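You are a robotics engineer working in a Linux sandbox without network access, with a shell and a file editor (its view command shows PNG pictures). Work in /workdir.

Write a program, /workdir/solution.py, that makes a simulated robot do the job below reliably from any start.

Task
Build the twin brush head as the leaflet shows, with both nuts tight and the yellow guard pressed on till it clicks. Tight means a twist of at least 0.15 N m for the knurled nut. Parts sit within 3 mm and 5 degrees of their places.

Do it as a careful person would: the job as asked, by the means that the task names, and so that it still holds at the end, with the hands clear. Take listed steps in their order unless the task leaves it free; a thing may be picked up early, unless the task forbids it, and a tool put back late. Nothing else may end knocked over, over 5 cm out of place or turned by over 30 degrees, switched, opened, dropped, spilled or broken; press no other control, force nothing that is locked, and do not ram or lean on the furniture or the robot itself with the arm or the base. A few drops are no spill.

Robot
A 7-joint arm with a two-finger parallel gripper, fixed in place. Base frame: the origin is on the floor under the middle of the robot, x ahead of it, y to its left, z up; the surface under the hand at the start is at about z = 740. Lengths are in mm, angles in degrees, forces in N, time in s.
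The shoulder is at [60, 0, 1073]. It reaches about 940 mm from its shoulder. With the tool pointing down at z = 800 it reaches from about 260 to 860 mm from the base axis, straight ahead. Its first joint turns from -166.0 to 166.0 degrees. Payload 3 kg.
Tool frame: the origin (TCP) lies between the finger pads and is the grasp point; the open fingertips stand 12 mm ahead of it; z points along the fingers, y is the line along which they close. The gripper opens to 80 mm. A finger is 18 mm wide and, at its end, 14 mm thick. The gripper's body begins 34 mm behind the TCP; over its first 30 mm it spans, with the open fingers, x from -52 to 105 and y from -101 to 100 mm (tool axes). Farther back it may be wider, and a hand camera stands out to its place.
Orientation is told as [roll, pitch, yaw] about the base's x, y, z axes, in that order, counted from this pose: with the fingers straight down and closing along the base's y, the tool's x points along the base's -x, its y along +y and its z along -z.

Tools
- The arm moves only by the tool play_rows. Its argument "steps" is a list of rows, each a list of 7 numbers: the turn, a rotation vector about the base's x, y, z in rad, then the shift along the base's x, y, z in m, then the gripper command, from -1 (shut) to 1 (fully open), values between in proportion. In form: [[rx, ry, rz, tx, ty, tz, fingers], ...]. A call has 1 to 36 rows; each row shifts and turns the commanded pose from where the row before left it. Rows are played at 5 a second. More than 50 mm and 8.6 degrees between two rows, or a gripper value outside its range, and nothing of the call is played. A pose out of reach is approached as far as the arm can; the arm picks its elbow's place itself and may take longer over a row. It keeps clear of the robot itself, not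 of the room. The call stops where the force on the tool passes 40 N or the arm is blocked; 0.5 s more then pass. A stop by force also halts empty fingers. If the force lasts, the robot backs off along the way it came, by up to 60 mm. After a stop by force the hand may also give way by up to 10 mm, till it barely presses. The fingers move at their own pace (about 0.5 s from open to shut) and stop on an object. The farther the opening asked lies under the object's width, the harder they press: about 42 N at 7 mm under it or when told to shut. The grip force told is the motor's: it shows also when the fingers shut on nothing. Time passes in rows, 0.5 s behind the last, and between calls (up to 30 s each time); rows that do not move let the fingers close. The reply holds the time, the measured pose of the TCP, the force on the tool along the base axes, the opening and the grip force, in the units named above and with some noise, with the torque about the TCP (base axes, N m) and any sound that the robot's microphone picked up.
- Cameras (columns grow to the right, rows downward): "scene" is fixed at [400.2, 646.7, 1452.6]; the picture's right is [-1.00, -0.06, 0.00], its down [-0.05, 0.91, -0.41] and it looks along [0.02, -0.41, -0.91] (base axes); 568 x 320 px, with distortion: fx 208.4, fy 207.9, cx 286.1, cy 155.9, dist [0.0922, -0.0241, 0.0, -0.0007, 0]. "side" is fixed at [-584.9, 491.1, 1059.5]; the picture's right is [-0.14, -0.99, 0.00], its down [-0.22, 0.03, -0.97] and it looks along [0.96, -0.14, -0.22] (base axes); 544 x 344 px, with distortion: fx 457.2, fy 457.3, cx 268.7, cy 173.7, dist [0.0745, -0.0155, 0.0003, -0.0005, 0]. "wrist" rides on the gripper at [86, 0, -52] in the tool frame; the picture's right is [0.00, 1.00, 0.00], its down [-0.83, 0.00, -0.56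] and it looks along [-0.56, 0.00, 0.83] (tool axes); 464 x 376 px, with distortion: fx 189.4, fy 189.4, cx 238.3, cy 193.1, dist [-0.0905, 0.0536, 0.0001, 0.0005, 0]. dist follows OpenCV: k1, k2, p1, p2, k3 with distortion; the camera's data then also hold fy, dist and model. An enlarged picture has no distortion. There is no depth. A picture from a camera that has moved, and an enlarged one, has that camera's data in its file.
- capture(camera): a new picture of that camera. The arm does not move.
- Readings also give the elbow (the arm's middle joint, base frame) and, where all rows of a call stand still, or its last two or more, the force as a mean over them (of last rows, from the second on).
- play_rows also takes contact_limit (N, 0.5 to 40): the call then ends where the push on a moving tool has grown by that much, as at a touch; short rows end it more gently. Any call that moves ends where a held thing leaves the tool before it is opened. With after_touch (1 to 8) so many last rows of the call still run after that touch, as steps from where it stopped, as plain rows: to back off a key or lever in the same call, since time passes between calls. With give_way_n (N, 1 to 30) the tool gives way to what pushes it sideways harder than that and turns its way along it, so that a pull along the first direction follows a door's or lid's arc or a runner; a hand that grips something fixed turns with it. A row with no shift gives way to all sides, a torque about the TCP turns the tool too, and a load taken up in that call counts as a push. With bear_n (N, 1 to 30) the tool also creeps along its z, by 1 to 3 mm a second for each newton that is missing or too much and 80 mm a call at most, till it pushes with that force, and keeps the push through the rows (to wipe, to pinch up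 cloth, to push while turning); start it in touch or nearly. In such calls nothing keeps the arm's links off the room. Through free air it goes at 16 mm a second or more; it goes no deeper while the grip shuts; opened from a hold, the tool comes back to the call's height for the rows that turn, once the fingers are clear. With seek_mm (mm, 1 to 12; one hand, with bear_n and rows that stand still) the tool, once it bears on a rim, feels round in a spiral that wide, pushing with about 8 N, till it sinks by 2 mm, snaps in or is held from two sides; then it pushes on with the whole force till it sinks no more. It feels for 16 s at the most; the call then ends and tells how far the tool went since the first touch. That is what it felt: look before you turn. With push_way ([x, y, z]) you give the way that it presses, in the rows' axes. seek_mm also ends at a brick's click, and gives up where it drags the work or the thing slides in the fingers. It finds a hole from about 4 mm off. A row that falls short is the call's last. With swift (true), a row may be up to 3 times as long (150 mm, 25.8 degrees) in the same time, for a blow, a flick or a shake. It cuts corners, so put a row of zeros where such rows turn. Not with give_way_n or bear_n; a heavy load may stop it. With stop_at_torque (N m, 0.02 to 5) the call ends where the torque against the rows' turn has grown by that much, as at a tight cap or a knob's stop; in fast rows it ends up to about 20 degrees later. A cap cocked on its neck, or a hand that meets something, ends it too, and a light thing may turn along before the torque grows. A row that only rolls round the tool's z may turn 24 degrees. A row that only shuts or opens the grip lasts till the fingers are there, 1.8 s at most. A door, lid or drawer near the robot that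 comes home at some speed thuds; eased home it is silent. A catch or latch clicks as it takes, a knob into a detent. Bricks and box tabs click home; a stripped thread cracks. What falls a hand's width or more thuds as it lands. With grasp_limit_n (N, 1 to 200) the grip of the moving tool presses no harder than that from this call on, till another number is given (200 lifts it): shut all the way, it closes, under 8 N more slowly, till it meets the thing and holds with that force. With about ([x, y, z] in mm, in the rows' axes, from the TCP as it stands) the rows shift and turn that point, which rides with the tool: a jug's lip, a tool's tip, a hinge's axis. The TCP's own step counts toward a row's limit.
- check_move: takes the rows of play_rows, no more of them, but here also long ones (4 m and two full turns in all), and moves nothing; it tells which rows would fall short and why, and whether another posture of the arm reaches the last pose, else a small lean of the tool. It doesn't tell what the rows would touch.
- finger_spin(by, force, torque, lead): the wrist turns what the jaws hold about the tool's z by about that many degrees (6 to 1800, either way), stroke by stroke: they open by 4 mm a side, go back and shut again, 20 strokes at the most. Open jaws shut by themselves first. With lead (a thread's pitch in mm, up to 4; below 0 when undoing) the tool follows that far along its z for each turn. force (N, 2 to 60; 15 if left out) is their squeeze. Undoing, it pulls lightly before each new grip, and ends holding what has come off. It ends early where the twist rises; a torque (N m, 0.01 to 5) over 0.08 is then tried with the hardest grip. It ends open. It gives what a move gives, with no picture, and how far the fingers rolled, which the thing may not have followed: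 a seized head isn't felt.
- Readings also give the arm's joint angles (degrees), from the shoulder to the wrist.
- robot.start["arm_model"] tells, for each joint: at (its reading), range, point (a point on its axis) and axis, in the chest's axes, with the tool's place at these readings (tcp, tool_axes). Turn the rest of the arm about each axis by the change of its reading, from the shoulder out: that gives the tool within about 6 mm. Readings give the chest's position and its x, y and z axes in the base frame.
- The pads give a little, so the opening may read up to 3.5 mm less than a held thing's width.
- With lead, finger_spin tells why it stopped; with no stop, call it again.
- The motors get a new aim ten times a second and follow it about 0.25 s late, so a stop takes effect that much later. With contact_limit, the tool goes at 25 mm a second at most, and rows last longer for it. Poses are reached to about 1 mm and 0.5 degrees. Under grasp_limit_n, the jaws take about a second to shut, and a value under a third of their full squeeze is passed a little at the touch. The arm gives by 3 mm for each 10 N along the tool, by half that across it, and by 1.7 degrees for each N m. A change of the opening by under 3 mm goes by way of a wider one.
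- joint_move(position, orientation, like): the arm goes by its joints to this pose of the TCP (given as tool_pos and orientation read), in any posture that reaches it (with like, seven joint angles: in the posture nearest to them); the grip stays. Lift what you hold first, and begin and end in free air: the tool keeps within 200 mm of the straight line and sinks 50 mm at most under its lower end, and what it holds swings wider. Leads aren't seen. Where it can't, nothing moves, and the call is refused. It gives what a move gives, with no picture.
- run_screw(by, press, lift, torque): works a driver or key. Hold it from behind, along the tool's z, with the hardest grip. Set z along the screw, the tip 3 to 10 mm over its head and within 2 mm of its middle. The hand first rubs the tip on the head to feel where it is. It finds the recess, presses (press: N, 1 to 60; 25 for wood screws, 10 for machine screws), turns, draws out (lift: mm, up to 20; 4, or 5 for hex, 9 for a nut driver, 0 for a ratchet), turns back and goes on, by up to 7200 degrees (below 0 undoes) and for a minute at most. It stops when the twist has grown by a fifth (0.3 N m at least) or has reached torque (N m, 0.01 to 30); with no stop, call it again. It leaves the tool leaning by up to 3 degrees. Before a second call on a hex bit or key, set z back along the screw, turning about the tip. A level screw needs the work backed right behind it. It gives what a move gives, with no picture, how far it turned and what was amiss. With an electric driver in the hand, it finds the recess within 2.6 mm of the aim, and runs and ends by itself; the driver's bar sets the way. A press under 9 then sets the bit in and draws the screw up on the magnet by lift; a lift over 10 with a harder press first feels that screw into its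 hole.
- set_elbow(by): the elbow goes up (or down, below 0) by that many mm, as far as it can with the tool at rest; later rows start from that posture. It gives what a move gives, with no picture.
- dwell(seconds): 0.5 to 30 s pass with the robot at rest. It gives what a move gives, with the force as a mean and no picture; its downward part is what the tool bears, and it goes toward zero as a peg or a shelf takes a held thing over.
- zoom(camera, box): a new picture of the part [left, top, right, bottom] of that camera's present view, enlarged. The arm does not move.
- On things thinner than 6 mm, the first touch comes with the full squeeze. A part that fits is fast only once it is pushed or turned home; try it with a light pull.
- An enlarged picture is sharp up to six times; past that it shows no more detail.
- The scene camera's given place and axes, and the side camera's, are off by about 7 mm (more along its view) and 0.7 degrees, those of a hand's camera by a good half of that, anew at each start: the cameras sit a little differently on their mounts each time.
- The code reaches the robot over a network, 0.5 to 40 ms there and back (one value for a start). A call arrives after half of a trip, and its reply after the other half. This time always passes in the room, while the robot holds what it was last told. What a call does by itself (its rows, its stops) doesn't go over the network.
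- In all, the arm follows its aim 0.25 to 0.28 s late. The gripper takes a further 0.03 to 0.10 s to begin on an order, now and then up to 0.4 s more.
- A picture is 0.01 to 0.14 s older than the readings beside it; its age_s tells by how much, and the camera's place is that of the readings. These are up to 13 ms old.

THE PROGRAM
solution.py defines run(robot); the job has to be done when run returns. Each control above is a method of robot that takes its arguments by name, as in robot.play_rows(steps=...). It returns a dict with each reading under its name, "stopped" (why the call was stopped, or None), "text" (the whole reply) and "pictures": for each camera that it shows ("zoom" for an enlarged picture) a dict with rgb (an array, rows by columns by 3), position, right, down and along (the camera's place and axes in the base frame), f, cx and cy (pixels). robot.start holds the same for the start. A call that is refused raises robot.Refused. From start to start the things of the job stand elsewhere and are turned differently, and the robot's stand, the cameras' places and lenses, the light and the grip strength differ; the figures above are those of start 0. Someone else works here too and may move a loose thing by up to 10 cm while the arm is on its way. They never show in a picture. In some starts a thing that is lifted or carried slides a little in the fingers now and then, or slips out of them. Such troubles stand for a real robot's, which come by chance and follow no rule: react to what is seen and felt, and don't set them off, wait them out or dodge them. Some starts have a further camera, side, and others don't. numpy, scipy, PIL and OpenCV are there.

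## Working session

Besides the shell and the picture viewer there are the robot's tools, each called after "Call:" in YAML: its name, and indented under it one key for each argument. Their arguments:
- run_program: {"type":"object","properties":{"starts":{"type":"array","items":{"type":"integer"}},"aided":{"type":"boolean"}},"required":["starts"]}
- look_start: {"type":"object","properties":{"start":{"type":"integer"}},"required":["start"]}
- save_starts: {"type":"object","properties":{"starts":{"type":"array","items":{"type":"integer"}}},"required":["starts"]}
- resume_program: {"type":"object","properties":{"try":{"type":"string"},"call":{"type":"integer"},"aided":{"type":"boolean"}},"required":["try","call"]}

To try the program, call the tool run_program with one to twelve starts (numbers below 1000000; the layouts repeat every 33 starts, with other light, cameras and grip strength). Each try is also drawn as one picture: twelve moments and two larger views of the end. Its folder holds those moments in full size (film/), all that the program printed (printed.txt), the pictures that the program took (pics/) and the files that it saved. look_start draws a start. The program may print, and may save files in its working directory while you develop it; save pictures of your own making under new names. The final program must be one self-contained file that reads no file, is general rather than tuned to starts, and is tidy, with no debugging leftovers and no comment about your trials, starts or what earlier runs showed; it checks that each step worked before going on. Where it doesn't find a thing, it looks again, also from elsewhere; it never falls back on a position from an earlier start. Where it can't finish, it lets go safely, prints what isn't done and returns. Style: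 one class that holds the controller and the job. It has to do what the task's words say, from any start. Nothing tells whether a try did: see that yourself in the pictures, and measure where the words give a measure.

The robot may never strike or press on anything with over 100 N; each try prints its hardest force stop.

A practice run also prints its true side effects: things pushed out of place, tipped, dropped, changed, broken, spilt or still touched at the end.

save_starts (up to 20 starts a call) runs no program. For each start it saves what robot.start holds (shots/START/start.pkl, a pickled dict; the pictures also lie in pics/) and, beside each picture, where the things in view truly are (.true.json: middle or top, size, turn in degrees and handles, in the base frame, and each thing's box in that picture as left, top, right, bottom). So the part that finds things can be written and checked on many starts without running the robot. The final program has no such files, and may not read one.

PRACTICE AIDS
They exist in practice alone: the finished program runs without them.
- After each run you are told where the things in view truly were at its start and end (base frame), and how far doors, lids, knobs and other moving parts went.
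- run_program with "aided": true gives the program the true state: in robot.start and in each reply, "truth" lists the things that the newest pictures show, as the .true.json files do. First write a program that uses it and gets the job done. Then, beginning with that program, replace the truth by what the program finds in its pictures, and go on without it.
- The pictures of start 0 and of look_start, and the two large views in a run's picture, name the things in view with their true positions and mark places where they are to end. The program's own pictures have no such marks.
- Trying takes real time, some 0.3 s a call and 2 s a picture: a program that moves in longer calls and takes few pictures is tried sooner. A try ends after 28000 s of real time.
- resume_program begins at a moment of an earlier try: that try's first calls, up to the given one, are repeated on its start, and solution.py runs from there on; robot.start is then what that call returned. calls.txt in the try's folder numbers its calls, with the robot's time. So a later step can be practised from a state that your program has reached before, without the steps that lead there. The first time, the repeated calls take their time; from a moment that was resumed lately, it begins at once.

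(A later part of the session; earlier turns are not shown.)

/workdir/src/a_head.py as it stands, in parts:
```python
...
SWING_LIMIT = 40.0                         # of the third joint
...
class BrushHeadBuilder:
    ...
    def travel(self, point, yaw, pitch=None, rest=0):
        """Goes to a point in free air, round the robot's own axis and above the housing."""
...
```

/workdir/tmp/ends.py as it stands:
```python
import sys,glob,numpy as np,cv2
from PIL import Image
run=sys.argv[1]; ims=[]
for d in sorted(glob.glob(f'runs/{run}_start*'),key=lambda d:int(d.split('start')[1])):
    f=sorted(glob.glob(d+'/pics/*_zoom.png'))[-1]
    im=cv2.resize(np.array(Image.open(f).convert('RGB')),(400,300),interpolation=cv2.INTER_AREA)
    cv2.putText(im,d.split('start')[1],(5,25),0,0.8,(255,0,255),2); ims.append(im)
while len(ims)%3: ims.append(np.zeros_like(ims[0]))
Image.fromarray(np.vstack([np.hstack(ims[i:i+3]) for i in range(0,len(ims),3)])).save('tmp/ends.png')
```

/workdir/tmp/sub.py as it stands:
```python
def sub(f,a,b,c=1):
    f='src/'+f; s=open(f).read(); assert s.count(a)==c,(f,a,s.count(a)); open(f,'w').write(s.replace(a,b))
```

```bash
cd /workdir && cat src/j_fit.py; ls runs/039_start495460; sed -n 280,310p runs/039_start495460/calls.txt | cut -c1-400
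```

```text
    # ------------------------------------------------------------------ fitting

    def places(self):
        """The job in the leaflet's order.

        Each place has the part's yaw in the kit and these heights: the tip of the spindle or pin, the rim that the
        bore must pass, the part's foot when it is seated, and the lowest TCP at which the hand clears the rest.
        """
        def place(name, kind, xy, spin, tip, rim, seat, floor):
            return SimpleNamespace(name=name, kind=kind, xy=np.array(xy), spin=spin, tip=tip, rim=rim, seat=seat, floor=floor)

        sides = ("left", "right")
        return ([place(f"the {kind} of layer {level + 1} on the {side}", kind, xy, 180,
                       STUD_Z, HEX_Z, WASHER_Z + level * WHEEL.height, 109)
                 for level, pair in enumerate(LAYERS) for kind, xy, side in zip(pair, SPINDLES, sides)]
                + [place(f"the {side} nut", "nut", xy, 180, STUD_Z, STUD_Z, STACK_Z, 145)
                   for xy, side in zip(SPINDLES, sides)]
                + [place(f"the {side} roller", "roller", xy, 90, ROLLER_PIN_Z, ROLLER_PIN_Z, DECK_Z, 103)
                   for xy, side in zip(ROLLER_PINS, sides)]
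                + [place("the guard", "guard", GUARD_PINS.mean(0), 0, GUARD_PIN_Z, GUARD_PIN_Z, DECK_Z, 128)])

    def fitting_yaw(self, place):
        return self.kit[2] + place.spin - self.held.spin

    def handy(self, place):
        """Whether the part is held so that it can be fitted."""
        aside = (self.held.axes @ self.turn("z", self.held.spin)).T @ -self.held.offset
        wanted = GUARD_GRIP_X if place.kind == "guard" else 0
        return (self.tilt_in_hand() < 7 and abs(aside[0] - wanted) < 6
                and self.yaw_allowed(self.fitting_yaw(place), self.kit))

    def over_place(self, place, height, nudge=(0, 0, 0)):
        """The tool's pose that holds the part's foot at a height over its place, nudged along tool x, y and in yaw."""
        yaw = self.fitting_yaw(place) + nudge[2]
        point, axes = self.aim(self.placed(self.kit, [*place.xy, height]) + self.attitude(yaw) @ [*nudge[:2], 0], yaw)
        point[2] = max(point[2], self.bench_z + place.floor)
        return point, axes

    def thread_on(self, place):
        """Lowers the held part past the rim of its spindle or pins, feeling for it if need be."""
        hexagon, limit = PARTS[place.kind].hexagon, 8 if place.kind == "nut" else 16
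        depth = {"nut": place.rim - 5, "guard": place.seat - 2}.get(place.kind, place.seat + 1)
        for x, y, turn in ((0, 0, 0), (0, 0, 0), (1.5, 0, 0), (-1.5, 0, 0), (0, 1.3, 6), (0, -1.3, -6),
                           (3, 0, 0), (-3, 0, 0), (0, 0, 15), (0, 0, -15), (0, 0, 30)):
            nudge = (x, y, turn * hexagon)
            self.follow([self.over_place(place, place.tip + 7, nudge)], step=30, rest=3)
            if not (self.check_hold() and self.handy(place)):
                return False
            self.follow([self.over_place(place, place.tip + 4, nudge)], rest=1)
            if self.follow([self.over_place(place, place.rim + 2, nudge)], step=3, rest=1, contact_limit=limit):
                self.follow([self.over_place(place, place.rim - 5, nudge)], step=1.3, contact_limit=limit)
            if not self.gripping():
                return False
            if self.foot_height() < place.rim - 2.4:
                if place.kind != "nut":
                    self.follow([self.over_place(place, depth)], step=1.5 if place.kind == "guard" else 5,
                                contact_limit=limit)
                return True
            self.shift([0, 0, place.tip + 7 - self.foot_height()], step=10)
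        return False

    def seated(self, place, yaw):
        """The part's face, if the camera, from over the place, sees it where it belongs."""
        middle = self.placed(self.kit, [*place.xy, place.seat + PARTS[place.kind].height])
        point = np.array([*middle[:2], self.safe_height()])
        yaw = self.nearest_yaw(yaw, self.bearing(point) + 50)
        if np.linalg.norm(self.pos - point) > 15 or abs(yaw - self.yaw) > 5:
            self.travel(point, yaw, rest=3)
        face = self.measure(place.kind, middle, self.turn("z", self.kit[2]), 3, share=0.38)
        if not face or np.linalg.norm(face.middle - middle) > 2.2:
            return None
        if "wheel" in place.kind:
            bristles = np.stack([middle + self.ring(radius, -1) for radius in (15, 19, 23)])
            there = np.nan_to_num(self.sample(face.view, self.paint(face.view, place.kind), bristles)).mean() > 0.65
        else:
            there = np.mean(np.split(face.seen, 2)[0] if place.kind == "collar" else face.seen) > 0.5
        return face if there else None

    def plan_roll(self, place, used):
        """The tool's place, yaw and pitch that lay the side of one open finger on a seated part's rim, or None.

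        A push toward a flat is best, since one toward a corner wedges the bore on the spindle.
        """
        middle, radius = self.placed(self.kit, [*place.xy, place.seat + 10]), PARTS[place.kind].width / 2
        obstacles, plans = self.around(np.vstack([self.solids(), self.litter]), middle, 250), []
        for turn, pitch, side in product(range(0, 360, 15), (-8, -16, -24), (-1, 1)):
            yaw = self.nearest_yaw(self.kit[2] + turn, self.bearing(middle) + 50)
            axes = self.attitude(yaw, pitch)
            point = middle - radius * self.heading(yaw) - axes @ [FINGER[0, 0], side * 47, FINGER[0, 4]]
            arm = self.arm_for(point, axes)
            if arm is not None and self.arm_for(np.r_[point[:2], self.safe_height() + 20], axes) is not None:
                gap = min(self.clearance(obstacles, point - back * self.heading(yaw), axes, 80, arm) for back in (0, 5))
                if gap > 2:
                    cost = abs(self.nearest_yaw(turn, 0, 60)) / 6 + 4 * used.count(yaw) - min(gap, 10) - pitch / 20
                    plans.append((cost, point, yaw, pitch))
        return min(plans, key=lambda plan: plan[0])[1:] if plans else None

    def roll(self, arc, point, yaw, pitch):
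        """Strokes a seated part's rim along an arc, anticlockwise above 0, which turns it within the play of its bore."""
        inward, axes, self.grip = self.heading(yaw), self.attitude(yaw, pitch), 1.0
        beside, stroke = point - 5 * inward, arc * self.heading(yaw - 90)
        self.travel([*beside[:2], self.safe_height() + 20], yaw, pitch, rest=2)
        if self.follow([(beside, axes)], step=4, rest=2, contact_limit=6):
            if not self.follow([(point + 4 * inward, axes)], step=0.3, contact_limit=2.5):
                self.follow([(self.pos, axes)] * 3 + [(self.pos + stroke, axes)], step=0.5, rest=2,
                            bear_n=3, push_way=inward.tolist())
            self.shift((beside - self.pos) @ inward * inward, step=2, rest=1)
        self.rise(20)

    def true_up(self, place):
        """Checks that the flats of a hex bore lie along those of its spindle; turns the part if two looks say not."""
        used, before, askew = [], np.inf, 0.0
        for yaw in [self.yaw, *(self.kit[2] + turn for turn in (120, 150, 90))] * 3:
            face = self.seated(place, yaw)
            twist = self.nearest_yaw(self.yaw_of(face.axes) - self.kit[2], 0, 60) if face else np.inf
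            if abs(twist) > HEX_PLAY or np.split(face.seen, 2)[1].mean() < 0.45:
                continue
            if abs(twist) < 3:
                return
            if abs(twist - before) < 2.5:
                askew = (twist + before) / 2
                plan = self.plan_roll(place, used) if len(used) < 4 else None
                if plan is None:
                    break
                used.append(plan[1])
                self.roll(-np.radians(askew) * PARTS[place.kind].width / 2, *plan)
            before = twist
        if abs(askew) > 5:
            print(f"Not done: turning {place.name} square to its spindle.")

    def regrip(self, place, height):
        """Opens the jaws, sets the hand upright on a stud's axis with some turn in reserve, and shuts; True on a nut."""
        self.set_opening(NUT_OPENING)
        yaw = max(self.yaw, min(self.yaw + 60, self.bearing(self.pos) - 40))
        self.follow([(self.placed(self.kit, [*place.xy, height]), self.attitude(yaw))], step=2, rest=2)
        self.set_opening(0)
        return self.gripping(PARTS["nut"].width)

    def resists(self):
        """Whether the nut between the jaws stands a twist that counts as tight."""
        rows = [[0, 0, -np.radians(6), 0, 0, 0, self.grip]] * 4
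        tight = not self.play(rows, stop_at_torque=TIGHT) and "torque" in self.reading["stopped"]
        self.play(rows[:2])     # the hand springs back at a stop, and the last twist has to be a tightening one
        self.set_opening(NUT_OPENING)
        return tight

    def tighten(self, place):
        """Runs the nut that the hand holds on its stud down until it is tight."""
        askew = self.held and (np.linalg.norm(self.held.offset[:2]) > 1.2 or self.tilt_in_hand() > 1.5)
        if askew and not self.regrip(place, self.foot_height() + PARTS["nut"].hold):
            return False
        for _ in range(7):
            self.reading = self.robot.finger_spin(by=850, force=15, torque=NUT_TORQUE, lead=THREAD_PITCH)
            if not self.regrip(place, place.floor + 1):
                break
            if self.resists():
                return True
        return False

    def tighten_in_place(self, place):
        """Feels for a nut that has come to rest on its stud, and tightens it."""
        point = self.placed(self.kit, [*place.xy, place.floor + 1])
        yaw = self.nearest_yaw(self.kit[2] + place.spin, self.bearing(point) + 50)
        self.set_opening(NUT_OPENING)
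        self.travel([*point[:2], self.safe_height()], yaw, rest=3)
        tight = (self.follow([(point, self.attitude(yaw))], step=3, contact_limit=6)
                 and self.regrip(place, place.floor + 1) and self.tighten(place))
        self.set_opening(NUT_OPENING)
        self.rise(rest=3)
        return tight

    def clicked(self):
        return "snap" in self.sounds or "click" in self.sounds

    def press_home(self):
        """Presses the guard down until it is heard to click."""
        for force in (15, 22, 30):
            self.play([[0, 0, 0, 0, 0, 0, self.grip]] * 6, bear_n=force)
            if self.clicked():
                return True
        return False

    def put_on(self, place):
        """One try at fitting the part in the hand."""
        self.sounds, yaw = "", self.fitting_yaw(place)
        over = self.over_place(place, CARRY_Z)[0]
        if self.handy(place) and self.carry(over, yaw) and self.thread_on(place):
            fast = self.tighten(place) if place.kind == "nut" else place.kind != "guard" or self.press_home()
        elif self.gripping():
            self.rise()
            spot = self.set_down()
            if spot is not None:
                self.set_right(self.examine(spot))
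            return False
        else:
            fast = self.clicked() if place.kind == "guard" else place.kind != "nut"
        self.let_go()
        if fast and self.seated(place, yaw):
            return True
        self.track_housing()
        if place.kind == "nut":
            fast = self.tighten_in_place(place)
        return fast and (self.seated(place, yaw + 60) or self.seated(place, yaw))

    def fit(self, place):
        for _ in range(6):
            if self.take(place.kind) and self.put_on(place):
                if PARTS[place.kind].hexagon:
                    self.true_up(place)
                self.fitted.append(place)
                return
            if self.missing():
                self.take_stock()
            self.track_housing()
        raise RuntimeError(f"{place.name} could not be fitted")

    def withdraw(self):
        """Leaves the hand empty and well above the work."""
        if self.held and self.gripping():
            self.rise()
            self.set_down()
        self.held = None
        self.rise(100)

    def build(self):
        try:
            try:
                self.find_housing()
                self.calibrate()
                self.take_stock()
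                for place in self.places():
                    self.fit(place)
            finally:
                self.withdraw()
        except (RuntimeError, ValueError, IndexError, self.robot.Refused) as error:
            left = ", ".join(place.name for place in self.places()[len(self.fitted):])
            print(f"Stopped: {error}. Not done: {left or 'lifting the hand clear'}.")
calls.txt
film
film.png
pics
printed.txt
solution.py
280 473.4 s zoom
281 476.9 s play_rows
282 477.7 s play_rows
283 479.7 s joint_move
284 481.1 s play_rows
285 481.1 s zoom
286 484.6 s play_rows
287 484.7 s zoom
288 492.8 s play_rows
289 494.5 s play_rows
290 502.2 s play_rows
291 503.2 s play_rows
292 505.7 s play_rows
293 506.8 s play_rows
294 509.0 s play_rows
295 511.3 s play_rows
296 512.0 s play_rows
297 513.1 s play_rows
```

```bash
cd /workdir && cat runs/039_start495460/printed.txt; ls runs/039_start495460/film; ls runs/039_start495460/pics | tail -8; cat src/dev.py; cat tmp/sub.py mk.sh mkfinal.sh; grep -n "stopped" src/*.py | grep -v dev.py
```

```text
Stopped: the arm was stopped on its way: stopped in row 1: the held thing left the tool; the commanded pose is now the measured one. Not done: the collar of layer 3 on the right, the collar of layer 4 on the left, the brass wheel of layer 4 on the right, the red wheel of layer 5 on the left, the collar of layer 5 on the right, the collar of layer 6 on the left, the red wheel of layer 6 on the right, the left nut, the right nut, the left roller, the right roller, the guard.
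00_0s.png
01_26s.png
02_45s.png
03_72s.png
04_111s.png
05_149s.png
06_175s.png
07_223s.png
08_264s.png
09_350s.png
10_409s.png
11_513s.png
315_zoom.json
315_zoom.png
317_zoom.json
317_zoom.png
322_zoom.json
322_zoom.png
324_zoom.json
324_zoom.png


import pickle, time, os
def fmt(x):
    if isinstance(x,np.ndarray): return str(np.round(x,1).tolist())
    if isinstance(x,float): return f'{x:.2f}'
    return str(x)
class Timed:
    def __init__(s,r): s._r=r; s.T={}
    def __getattr__(s,k):
        f=getattr(s._r,k)
        if k in('start','Refused'): return f
        def g(*a,**kw):
            t=time.time(); r=f(*a,**kw); e=s.T.setdefault(k,[0,0]); e[0]+=1; e[1]+=time.time()-t; return r
        return g
class Dev(BrushHeadBuilder):
    def __init__(s, robot):
        s.log=[]; s.tag=''; s.last_pic=None; s.lines=[]; s.events=[]; s.t0=time.time(); s.done=0
        super().__init__(Timed(robot))
    def p(s,*a): s.lines.append(' '.join(map(str,a)))
    def ev(s,t): s.events.append(f'{t}@{s.reading["time"]:.0f}'); s.p('##',t)
    def view_of(s, picture, on_hand=True):
        s.last_pic=picture
        return super().view_of(picture,on_hand)
    def enlarged(s,*a,**k):
        v=super().enlarged(*a,**k)
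        s.log.append(dict(pic=s.last_pic,tag=s.tag,reading={k:v for k,v in s.reading.items() if k not in('pictures','text','arm_model')},kit=s.kit,err=s.mount_error.copy(),cast=s.cast,bench_z=s.bench_z))
        return v
    def show(s,tag=''):
        l=s.reading
        s.p(tag,'t',l['time'],'kit',fmt(s.in_kit(s.pos)) if s.kit is not None else fmt(s.pos),'o',l['orientation'],'F',l['force'],'gap',l['finger_gap'],l['grip_force'],('STOP '+l['stopped'][:75].replace('stopped in row','r').replace('the force on the tool','F')[:60]) if l['stopped'] else '')
    def save(s):
        pickle.dump(s.log,open('log.pkl','wb'))
        s.p('real',round(time.time()-s.t0),{k:(v[0],round(v[1])) for k,v in s.robot.T.items()})
        open('dev.txt','w').write('\n'.join(s.lines)+'\n'); print('done',s.done,'real',round(time.time()-s.t0),' '.join(s.events)[:700])
    def play(s,rows,**o):
        r=super().play(rows,**o)
        if not r: s.show('   stop')
        if not r and 'as much as' not in s.reading['stopped'] and 'torque' not in s.reading['stopped']: s.ev('STOP:'+s.reading['stopped'].split(':')[-1][:30])
        if 'heard' in s.reading: s.ev('heard:'+str(s.reading['heard']))
        return r
    def survey(s):
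        tag=s.tag; s.tag='survey'; n=len(s.log); r=super().survey(); s.tag=tag
        if n>12: s.ev('survey')
        s.p(f'survey#{n}',' '.join(f'{p.kind[:2]}{getattr(p,"score",9):.2f}' for p in s.stock),'missing',s.missing(),'spots',[fmt(s.in_kit(x)[:2]) for x in r[:8]],len(r))
        s.log[-1]['state']=s.state()
        return r
    def state(s):
        import copy
        return copy.deepcopy({k:getattr(s,k) for k in('stock','fitted','clutter','litter','room','awkward','tried','leaflet','misses','held')})
    def examine(s,spot):
        tag=s.tag; s.tag='examine'; n=len(s.log); st=s.state(); s.fits=[]; t=time.process_time(); r=super().examine(spot); s.tag=tag
        if len(s.log)>n: s.log[n].update(spot=spot,state=st,views=len(s.log)-n)
        s.p(f'examine#{n}',fmt(s.in_kit(spot)[:2]),'r',round(s.radius(spot)),s.fits,'cpu',round(time.process_time()-t,1),'->',None if r is None else (r.kind,fmt(s.in_kit(r.middle)),'up',np.round(r.axes[:,2]@s.turn('z',s.kit[2]),2).tolist()))
        s.ev('ex:'+('-' if r is None else r.kind[:3]))
        return r
    def fit_stray(s,views,kind,voxels,taken):
        r=super().fit_stray(views,kind,voxels,taken); s.fits.append(f'{kind[:3]}{r.score:.2f}'); return r
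    def plan_rescue(s,stray):
        r=super().plan_rescue(stray)
        s.p('  plan_rescue',stray.kind,None if r is None else (fmt(s.in_kit(r[0])),'dir',np.round(r[1][:,2]@s.turn('z',s.kit[2]),2).tolist(),'line',np.round(r[1][:,1]@s.turn('z',s.kit[2]),2).tolist(),r[2]))
        if r is None: s.ev('noplan')
        return r
    def rescue(s,stray,*plan):
        s.ev('rescue:'+stray.kind[:3]); r=super().rescue(stray,*plan); s.show('  rescued' if r is not None else '  RESCUE FAILED'); return r
    def plan_set_down(s):
        r=super().plan_set_down()
        s.p('  plan_set_down',None if r is None else (fmt(s.in_kit(r[0])[:2]),'r',round(s.radius(r[0])),'z',fmt(r[1][2]-s.bench_z),'turn',round(r[2]-s.bearing(r[0])),'pitch',round(r[3])),'gap',s.reading['finger_gap'])
        return r
    def fit_housing(s,views):
        q=super().fit_housing(views); s.p('cal',fmt(s.kit),fmt(s.bench_z),fmt(s.mount_error),fmt(q)); return q
    def fit_face(s,view,kind,middle,axes,reach,slack):
        m,A,q=super().fit_face(view,kind,middle,axes,reach,slack)
        s.log[-1].update(fit=(kind,middle,axes,reach,slack),got=(m,A,q),held=s.held is not None)
        d=(m-middle)@axes; rot=Rotation.from_matrix(axes.T@A).as_euler('xyz',degrees=True)
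        s.p(f'  fit#{len(s.log)-1}',kind,'hand' if s.held else 'seat' if reach==3 else 'bench',f'q{q[:48].mean():.2f}/{q[48:].mean():.2f}','d',fmt(d),'rot',fmt(rot),'gap',s.reading['finger_gap'])
        if s.held and (np.linalg.norm(d)>2.5 or np.hypot(*rot[:2])>2.5 or q.mean()<.5): s.ev(f'slid:{kind[:3]}')
        return m,A,q
    def inspect(s,part):
        r=super().inspect(part)
        if r is None: s.p('inspect miss',f'#{len(s.log)-1}',part.kind,fmt(part.pose)); s.ev('gone:'+part.kind[:3])
        return r
    def grasp(s,part,yaw,along):
        s.p('grasp',part.kind,fmt(part.pose),'r',round(s.radius(part.pose)),'turn',round(yaw-s.bearing(part.pose)),'along',along,'t',s.reading['time'])
        r=super().grasp(part,yaw,along)
        if not r: s.show('  GRASP FAILED'); s.ev('nograsp:'+part.kind[:3])
        return r
    def set_down(s):
        s.ev('setdown:'+s.held.kind[:3]); return super().set_down()
    def let_go(s):
        s.show('  release'); s.p('   foot',fmt(s.foot_height()),'elbow J3',s.reading['joint angles'][2]); super().let_go()
    def fit(s,place):
        s.p('==',place.name); super().fit(place); s.done+=1
    def tighten(s,place):
        s.show('  tighten'); r=super().tighten(place); s.p('  ',r,s.reading.get('fingers rolled'),s.reading['joint angles'],s.reading['stopped']); return r
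    def regrip(s,*a):
        s.p('   spin',s.reading.get('fingers rolled'),s.reading['stopped'],'z',fmt(s.pos[2]-s.bench_z),'J',s.reading['joint angles']); r=super().regrip(*a); s.p('   regrip',r,s.reading['finger_gap']); return r
    def resists(s):
        r=super().resists(); s.p('   resists',r); return r
    def square_up(s,rest):
        j=s.reading['joint angles'][2]; super().square_up(rest); s.p('  squared',j,s.reading['joint angles'][2])
    def seated(s,*a):
        r=super().seated(*a)
        if not r: s.ev('unseated')
        return r
    def fit_pins(s,views,pose):
        r=super().fit_pins(views,pose); s.p('  pins',fmt(pose-s.kit),np.round(r[0]-s.kit,2),r[1]); return r
    def track_housing(s):
        k=s.kit; tag=s.tag; s.tag='track'; super().track_housing(); s.tag=tag
        if k is not s.kit: s.ev('MOVED'+fmt(s.kit-k))
    def tighten_in_place(s,place):
        r=super().tighten_in_place(place); s.ev(f'inplace:{r}'); return r
def sub(f,a,b,c=1):
    f='src/'+f; s=open(f).read(); assert s.count(a)==c,(f,a,s.count(a)); open(f,'w').write(s.replace(a,b))
cd /workdir; cat src/[a-y]_*.py src/dev.py $1 > solution.py; python3 -m py_compile solution.py
cd /workdir; { cat src/[a-y]_*.py; printf '\n\ndef run(robot):\n    BrushHeadBuilder(robot).build()\n'; } > solution.py; python3 -m py_compile solution.py
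src/a_head.py:180:            if self.reading["stopped"]:
src/a_head.py:182:        return not self.reading["stopped"]
src/a_head.py:185:        """Moves the tool through (point, axes) pairs; False if it was stopped or fell short."""
src/a_head.py:205:            if height < 6 or self.shift([0, 0, height], step=step, rest=rest) or not self.reading["stopped"]:
src/a_head.py:207:        raise RuntimeError(f"the hand could not be lifted: {self.reading['stopped']}")
src/a_head.py:226:        if self.reading["stopped"]:
src/a_head.py:227:            raise RuntimeError(f"the arm was stopped on its way: {self.reading['stopped']}")
src/j_fit.py:143:        tight = not self.play(rows, stop_at_torque=TIGHT) and "torque" in self.reading["stopped"]
```

View /workdir/runs/039_start495460/film.png

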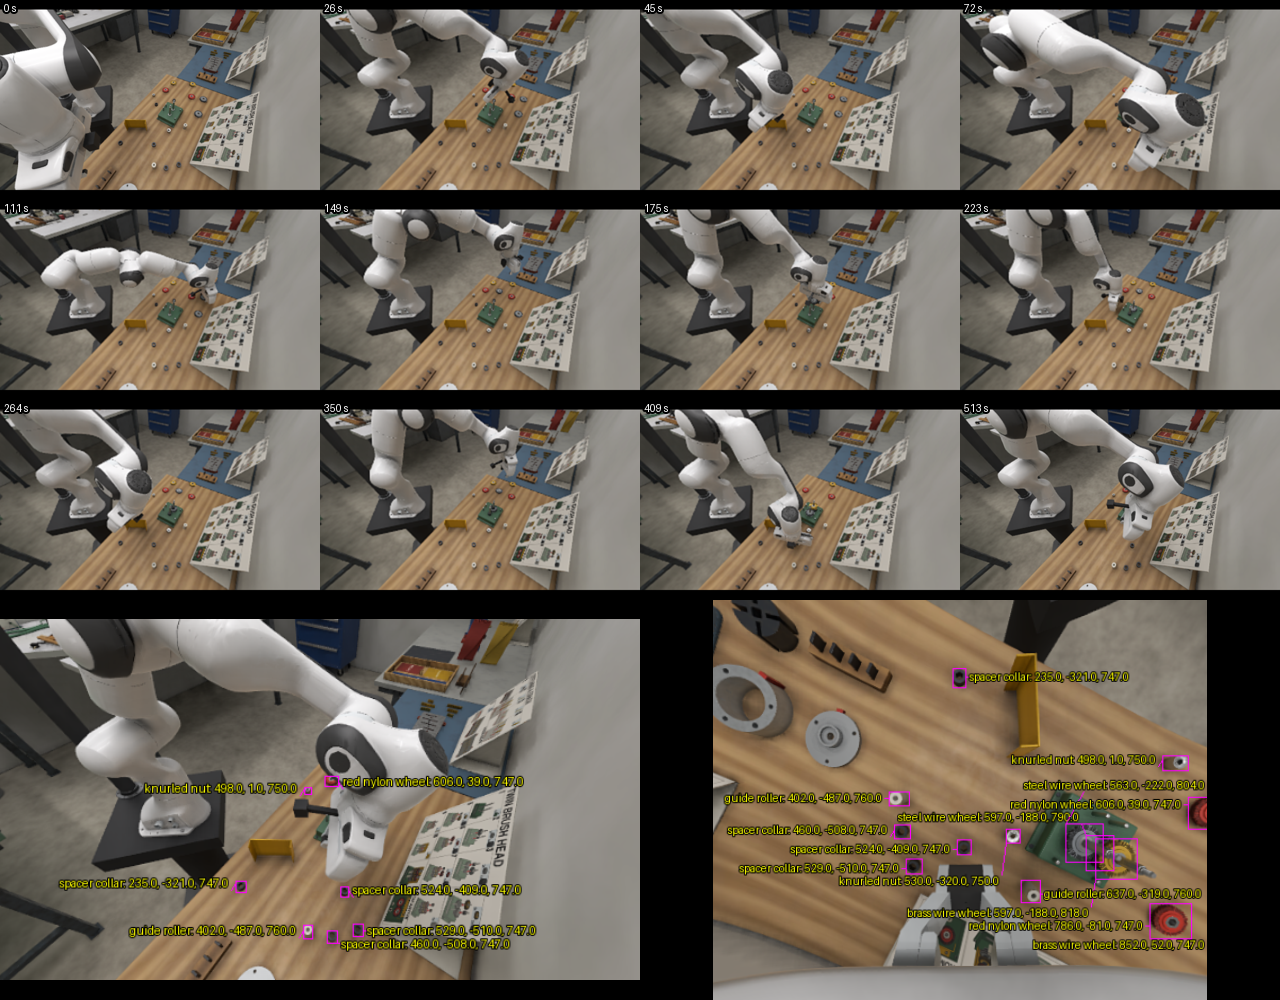

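```bash
cd /workdir && python3 - <<'E'
import sys; sys.path.insert(0,'tmp')
from sub import sub
sub('a_head.py','''        if self.reading["stopped"]:
            raise RuntimeError(f"the arm was stopped on its way: {self.reading['stopped']}")
        if abs(self.reading["joint angles"][2]) > SWING_LIMIT:
''','''        if "left the tool" in (self.reading["stopped"] or ""):      # the loss of a part may be told a move late
            self.travel(point, yaw, pitch, rest)
        elif self.reading["stopped"]:
            raise RuntimeError(f"the arm was stopped on its way: {self.reading['stopped']}")
        elif abs(self.reading["joint angles"][2]) > SWING_LIMIT:
''')
E
bash mkfinal.sh && python3 tmp/chk.py; awk 'length>126' solution.py; python3 tmp/ends.py 039
```

```text
undefined set()
unused {'__init__', 'build'}
undef names set()
unused globals set()
```

View /workdir/tmp/ends.png

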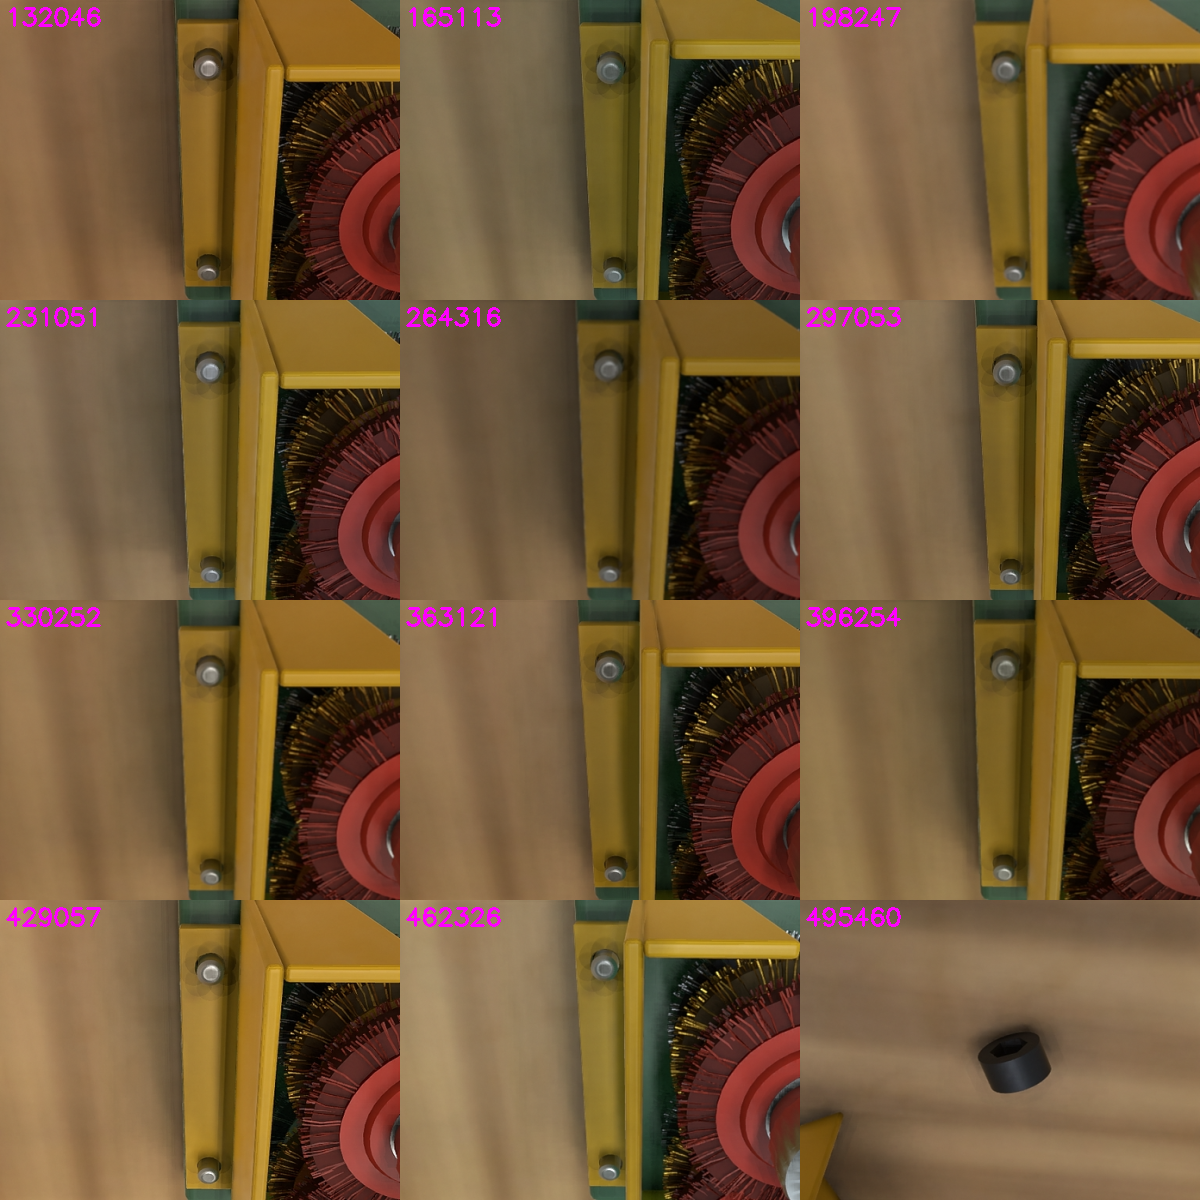

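```bash
cd /workdir && python3 -c "
print([s%33 for s in (132046,165113,198247,231051,264316,297053,330252,363121,396254,429057,462326,495460)])
import random; random.seed(7)
out=[]
for l in list(range(25,33))+[0,1,2]:
    out.append(random.randrange(15500,22000)*33+l)
print(out)
out=[]
for l in range(3,15):
    out.append(random.randrange(22000,30000)*33+l)
print(out)
"; ls runs | sed 's/.*_start//' | sort -un | tr '\n' ' '
```

```text
[13, 14, 16, 18, 19, 20, 21, 22, 23, 24, 29, 31]
[599041, 552281, 618249, 687484, 524564, 531099, 656368, 536975, 610335, 669043, 527177]
[971919, 863152, 784019, 736137, 749239, 843224, 839034, 744886, 791054, 750531, 874975, 840755]
0 1 2 3 4 5 6 7 8 9 10 11 12 13 14 15 16 17 18 19 20 21 22 23 24 25 26 27 28 29 30 31 32 33 34 35 36 37 38 39 40 41 42 43 44 45 46 47 48 49 50 51 52 53 54 55 56 57 58 66 67 70 73 74 77 78 101 213 347 488 619 10230 20461 30693 40924 51155 61386 71617 81848 92079 102310 112541 122772 132046 165113 198247 231051 264316 297053 330252 363121 396254 429057 462326 495460 
```

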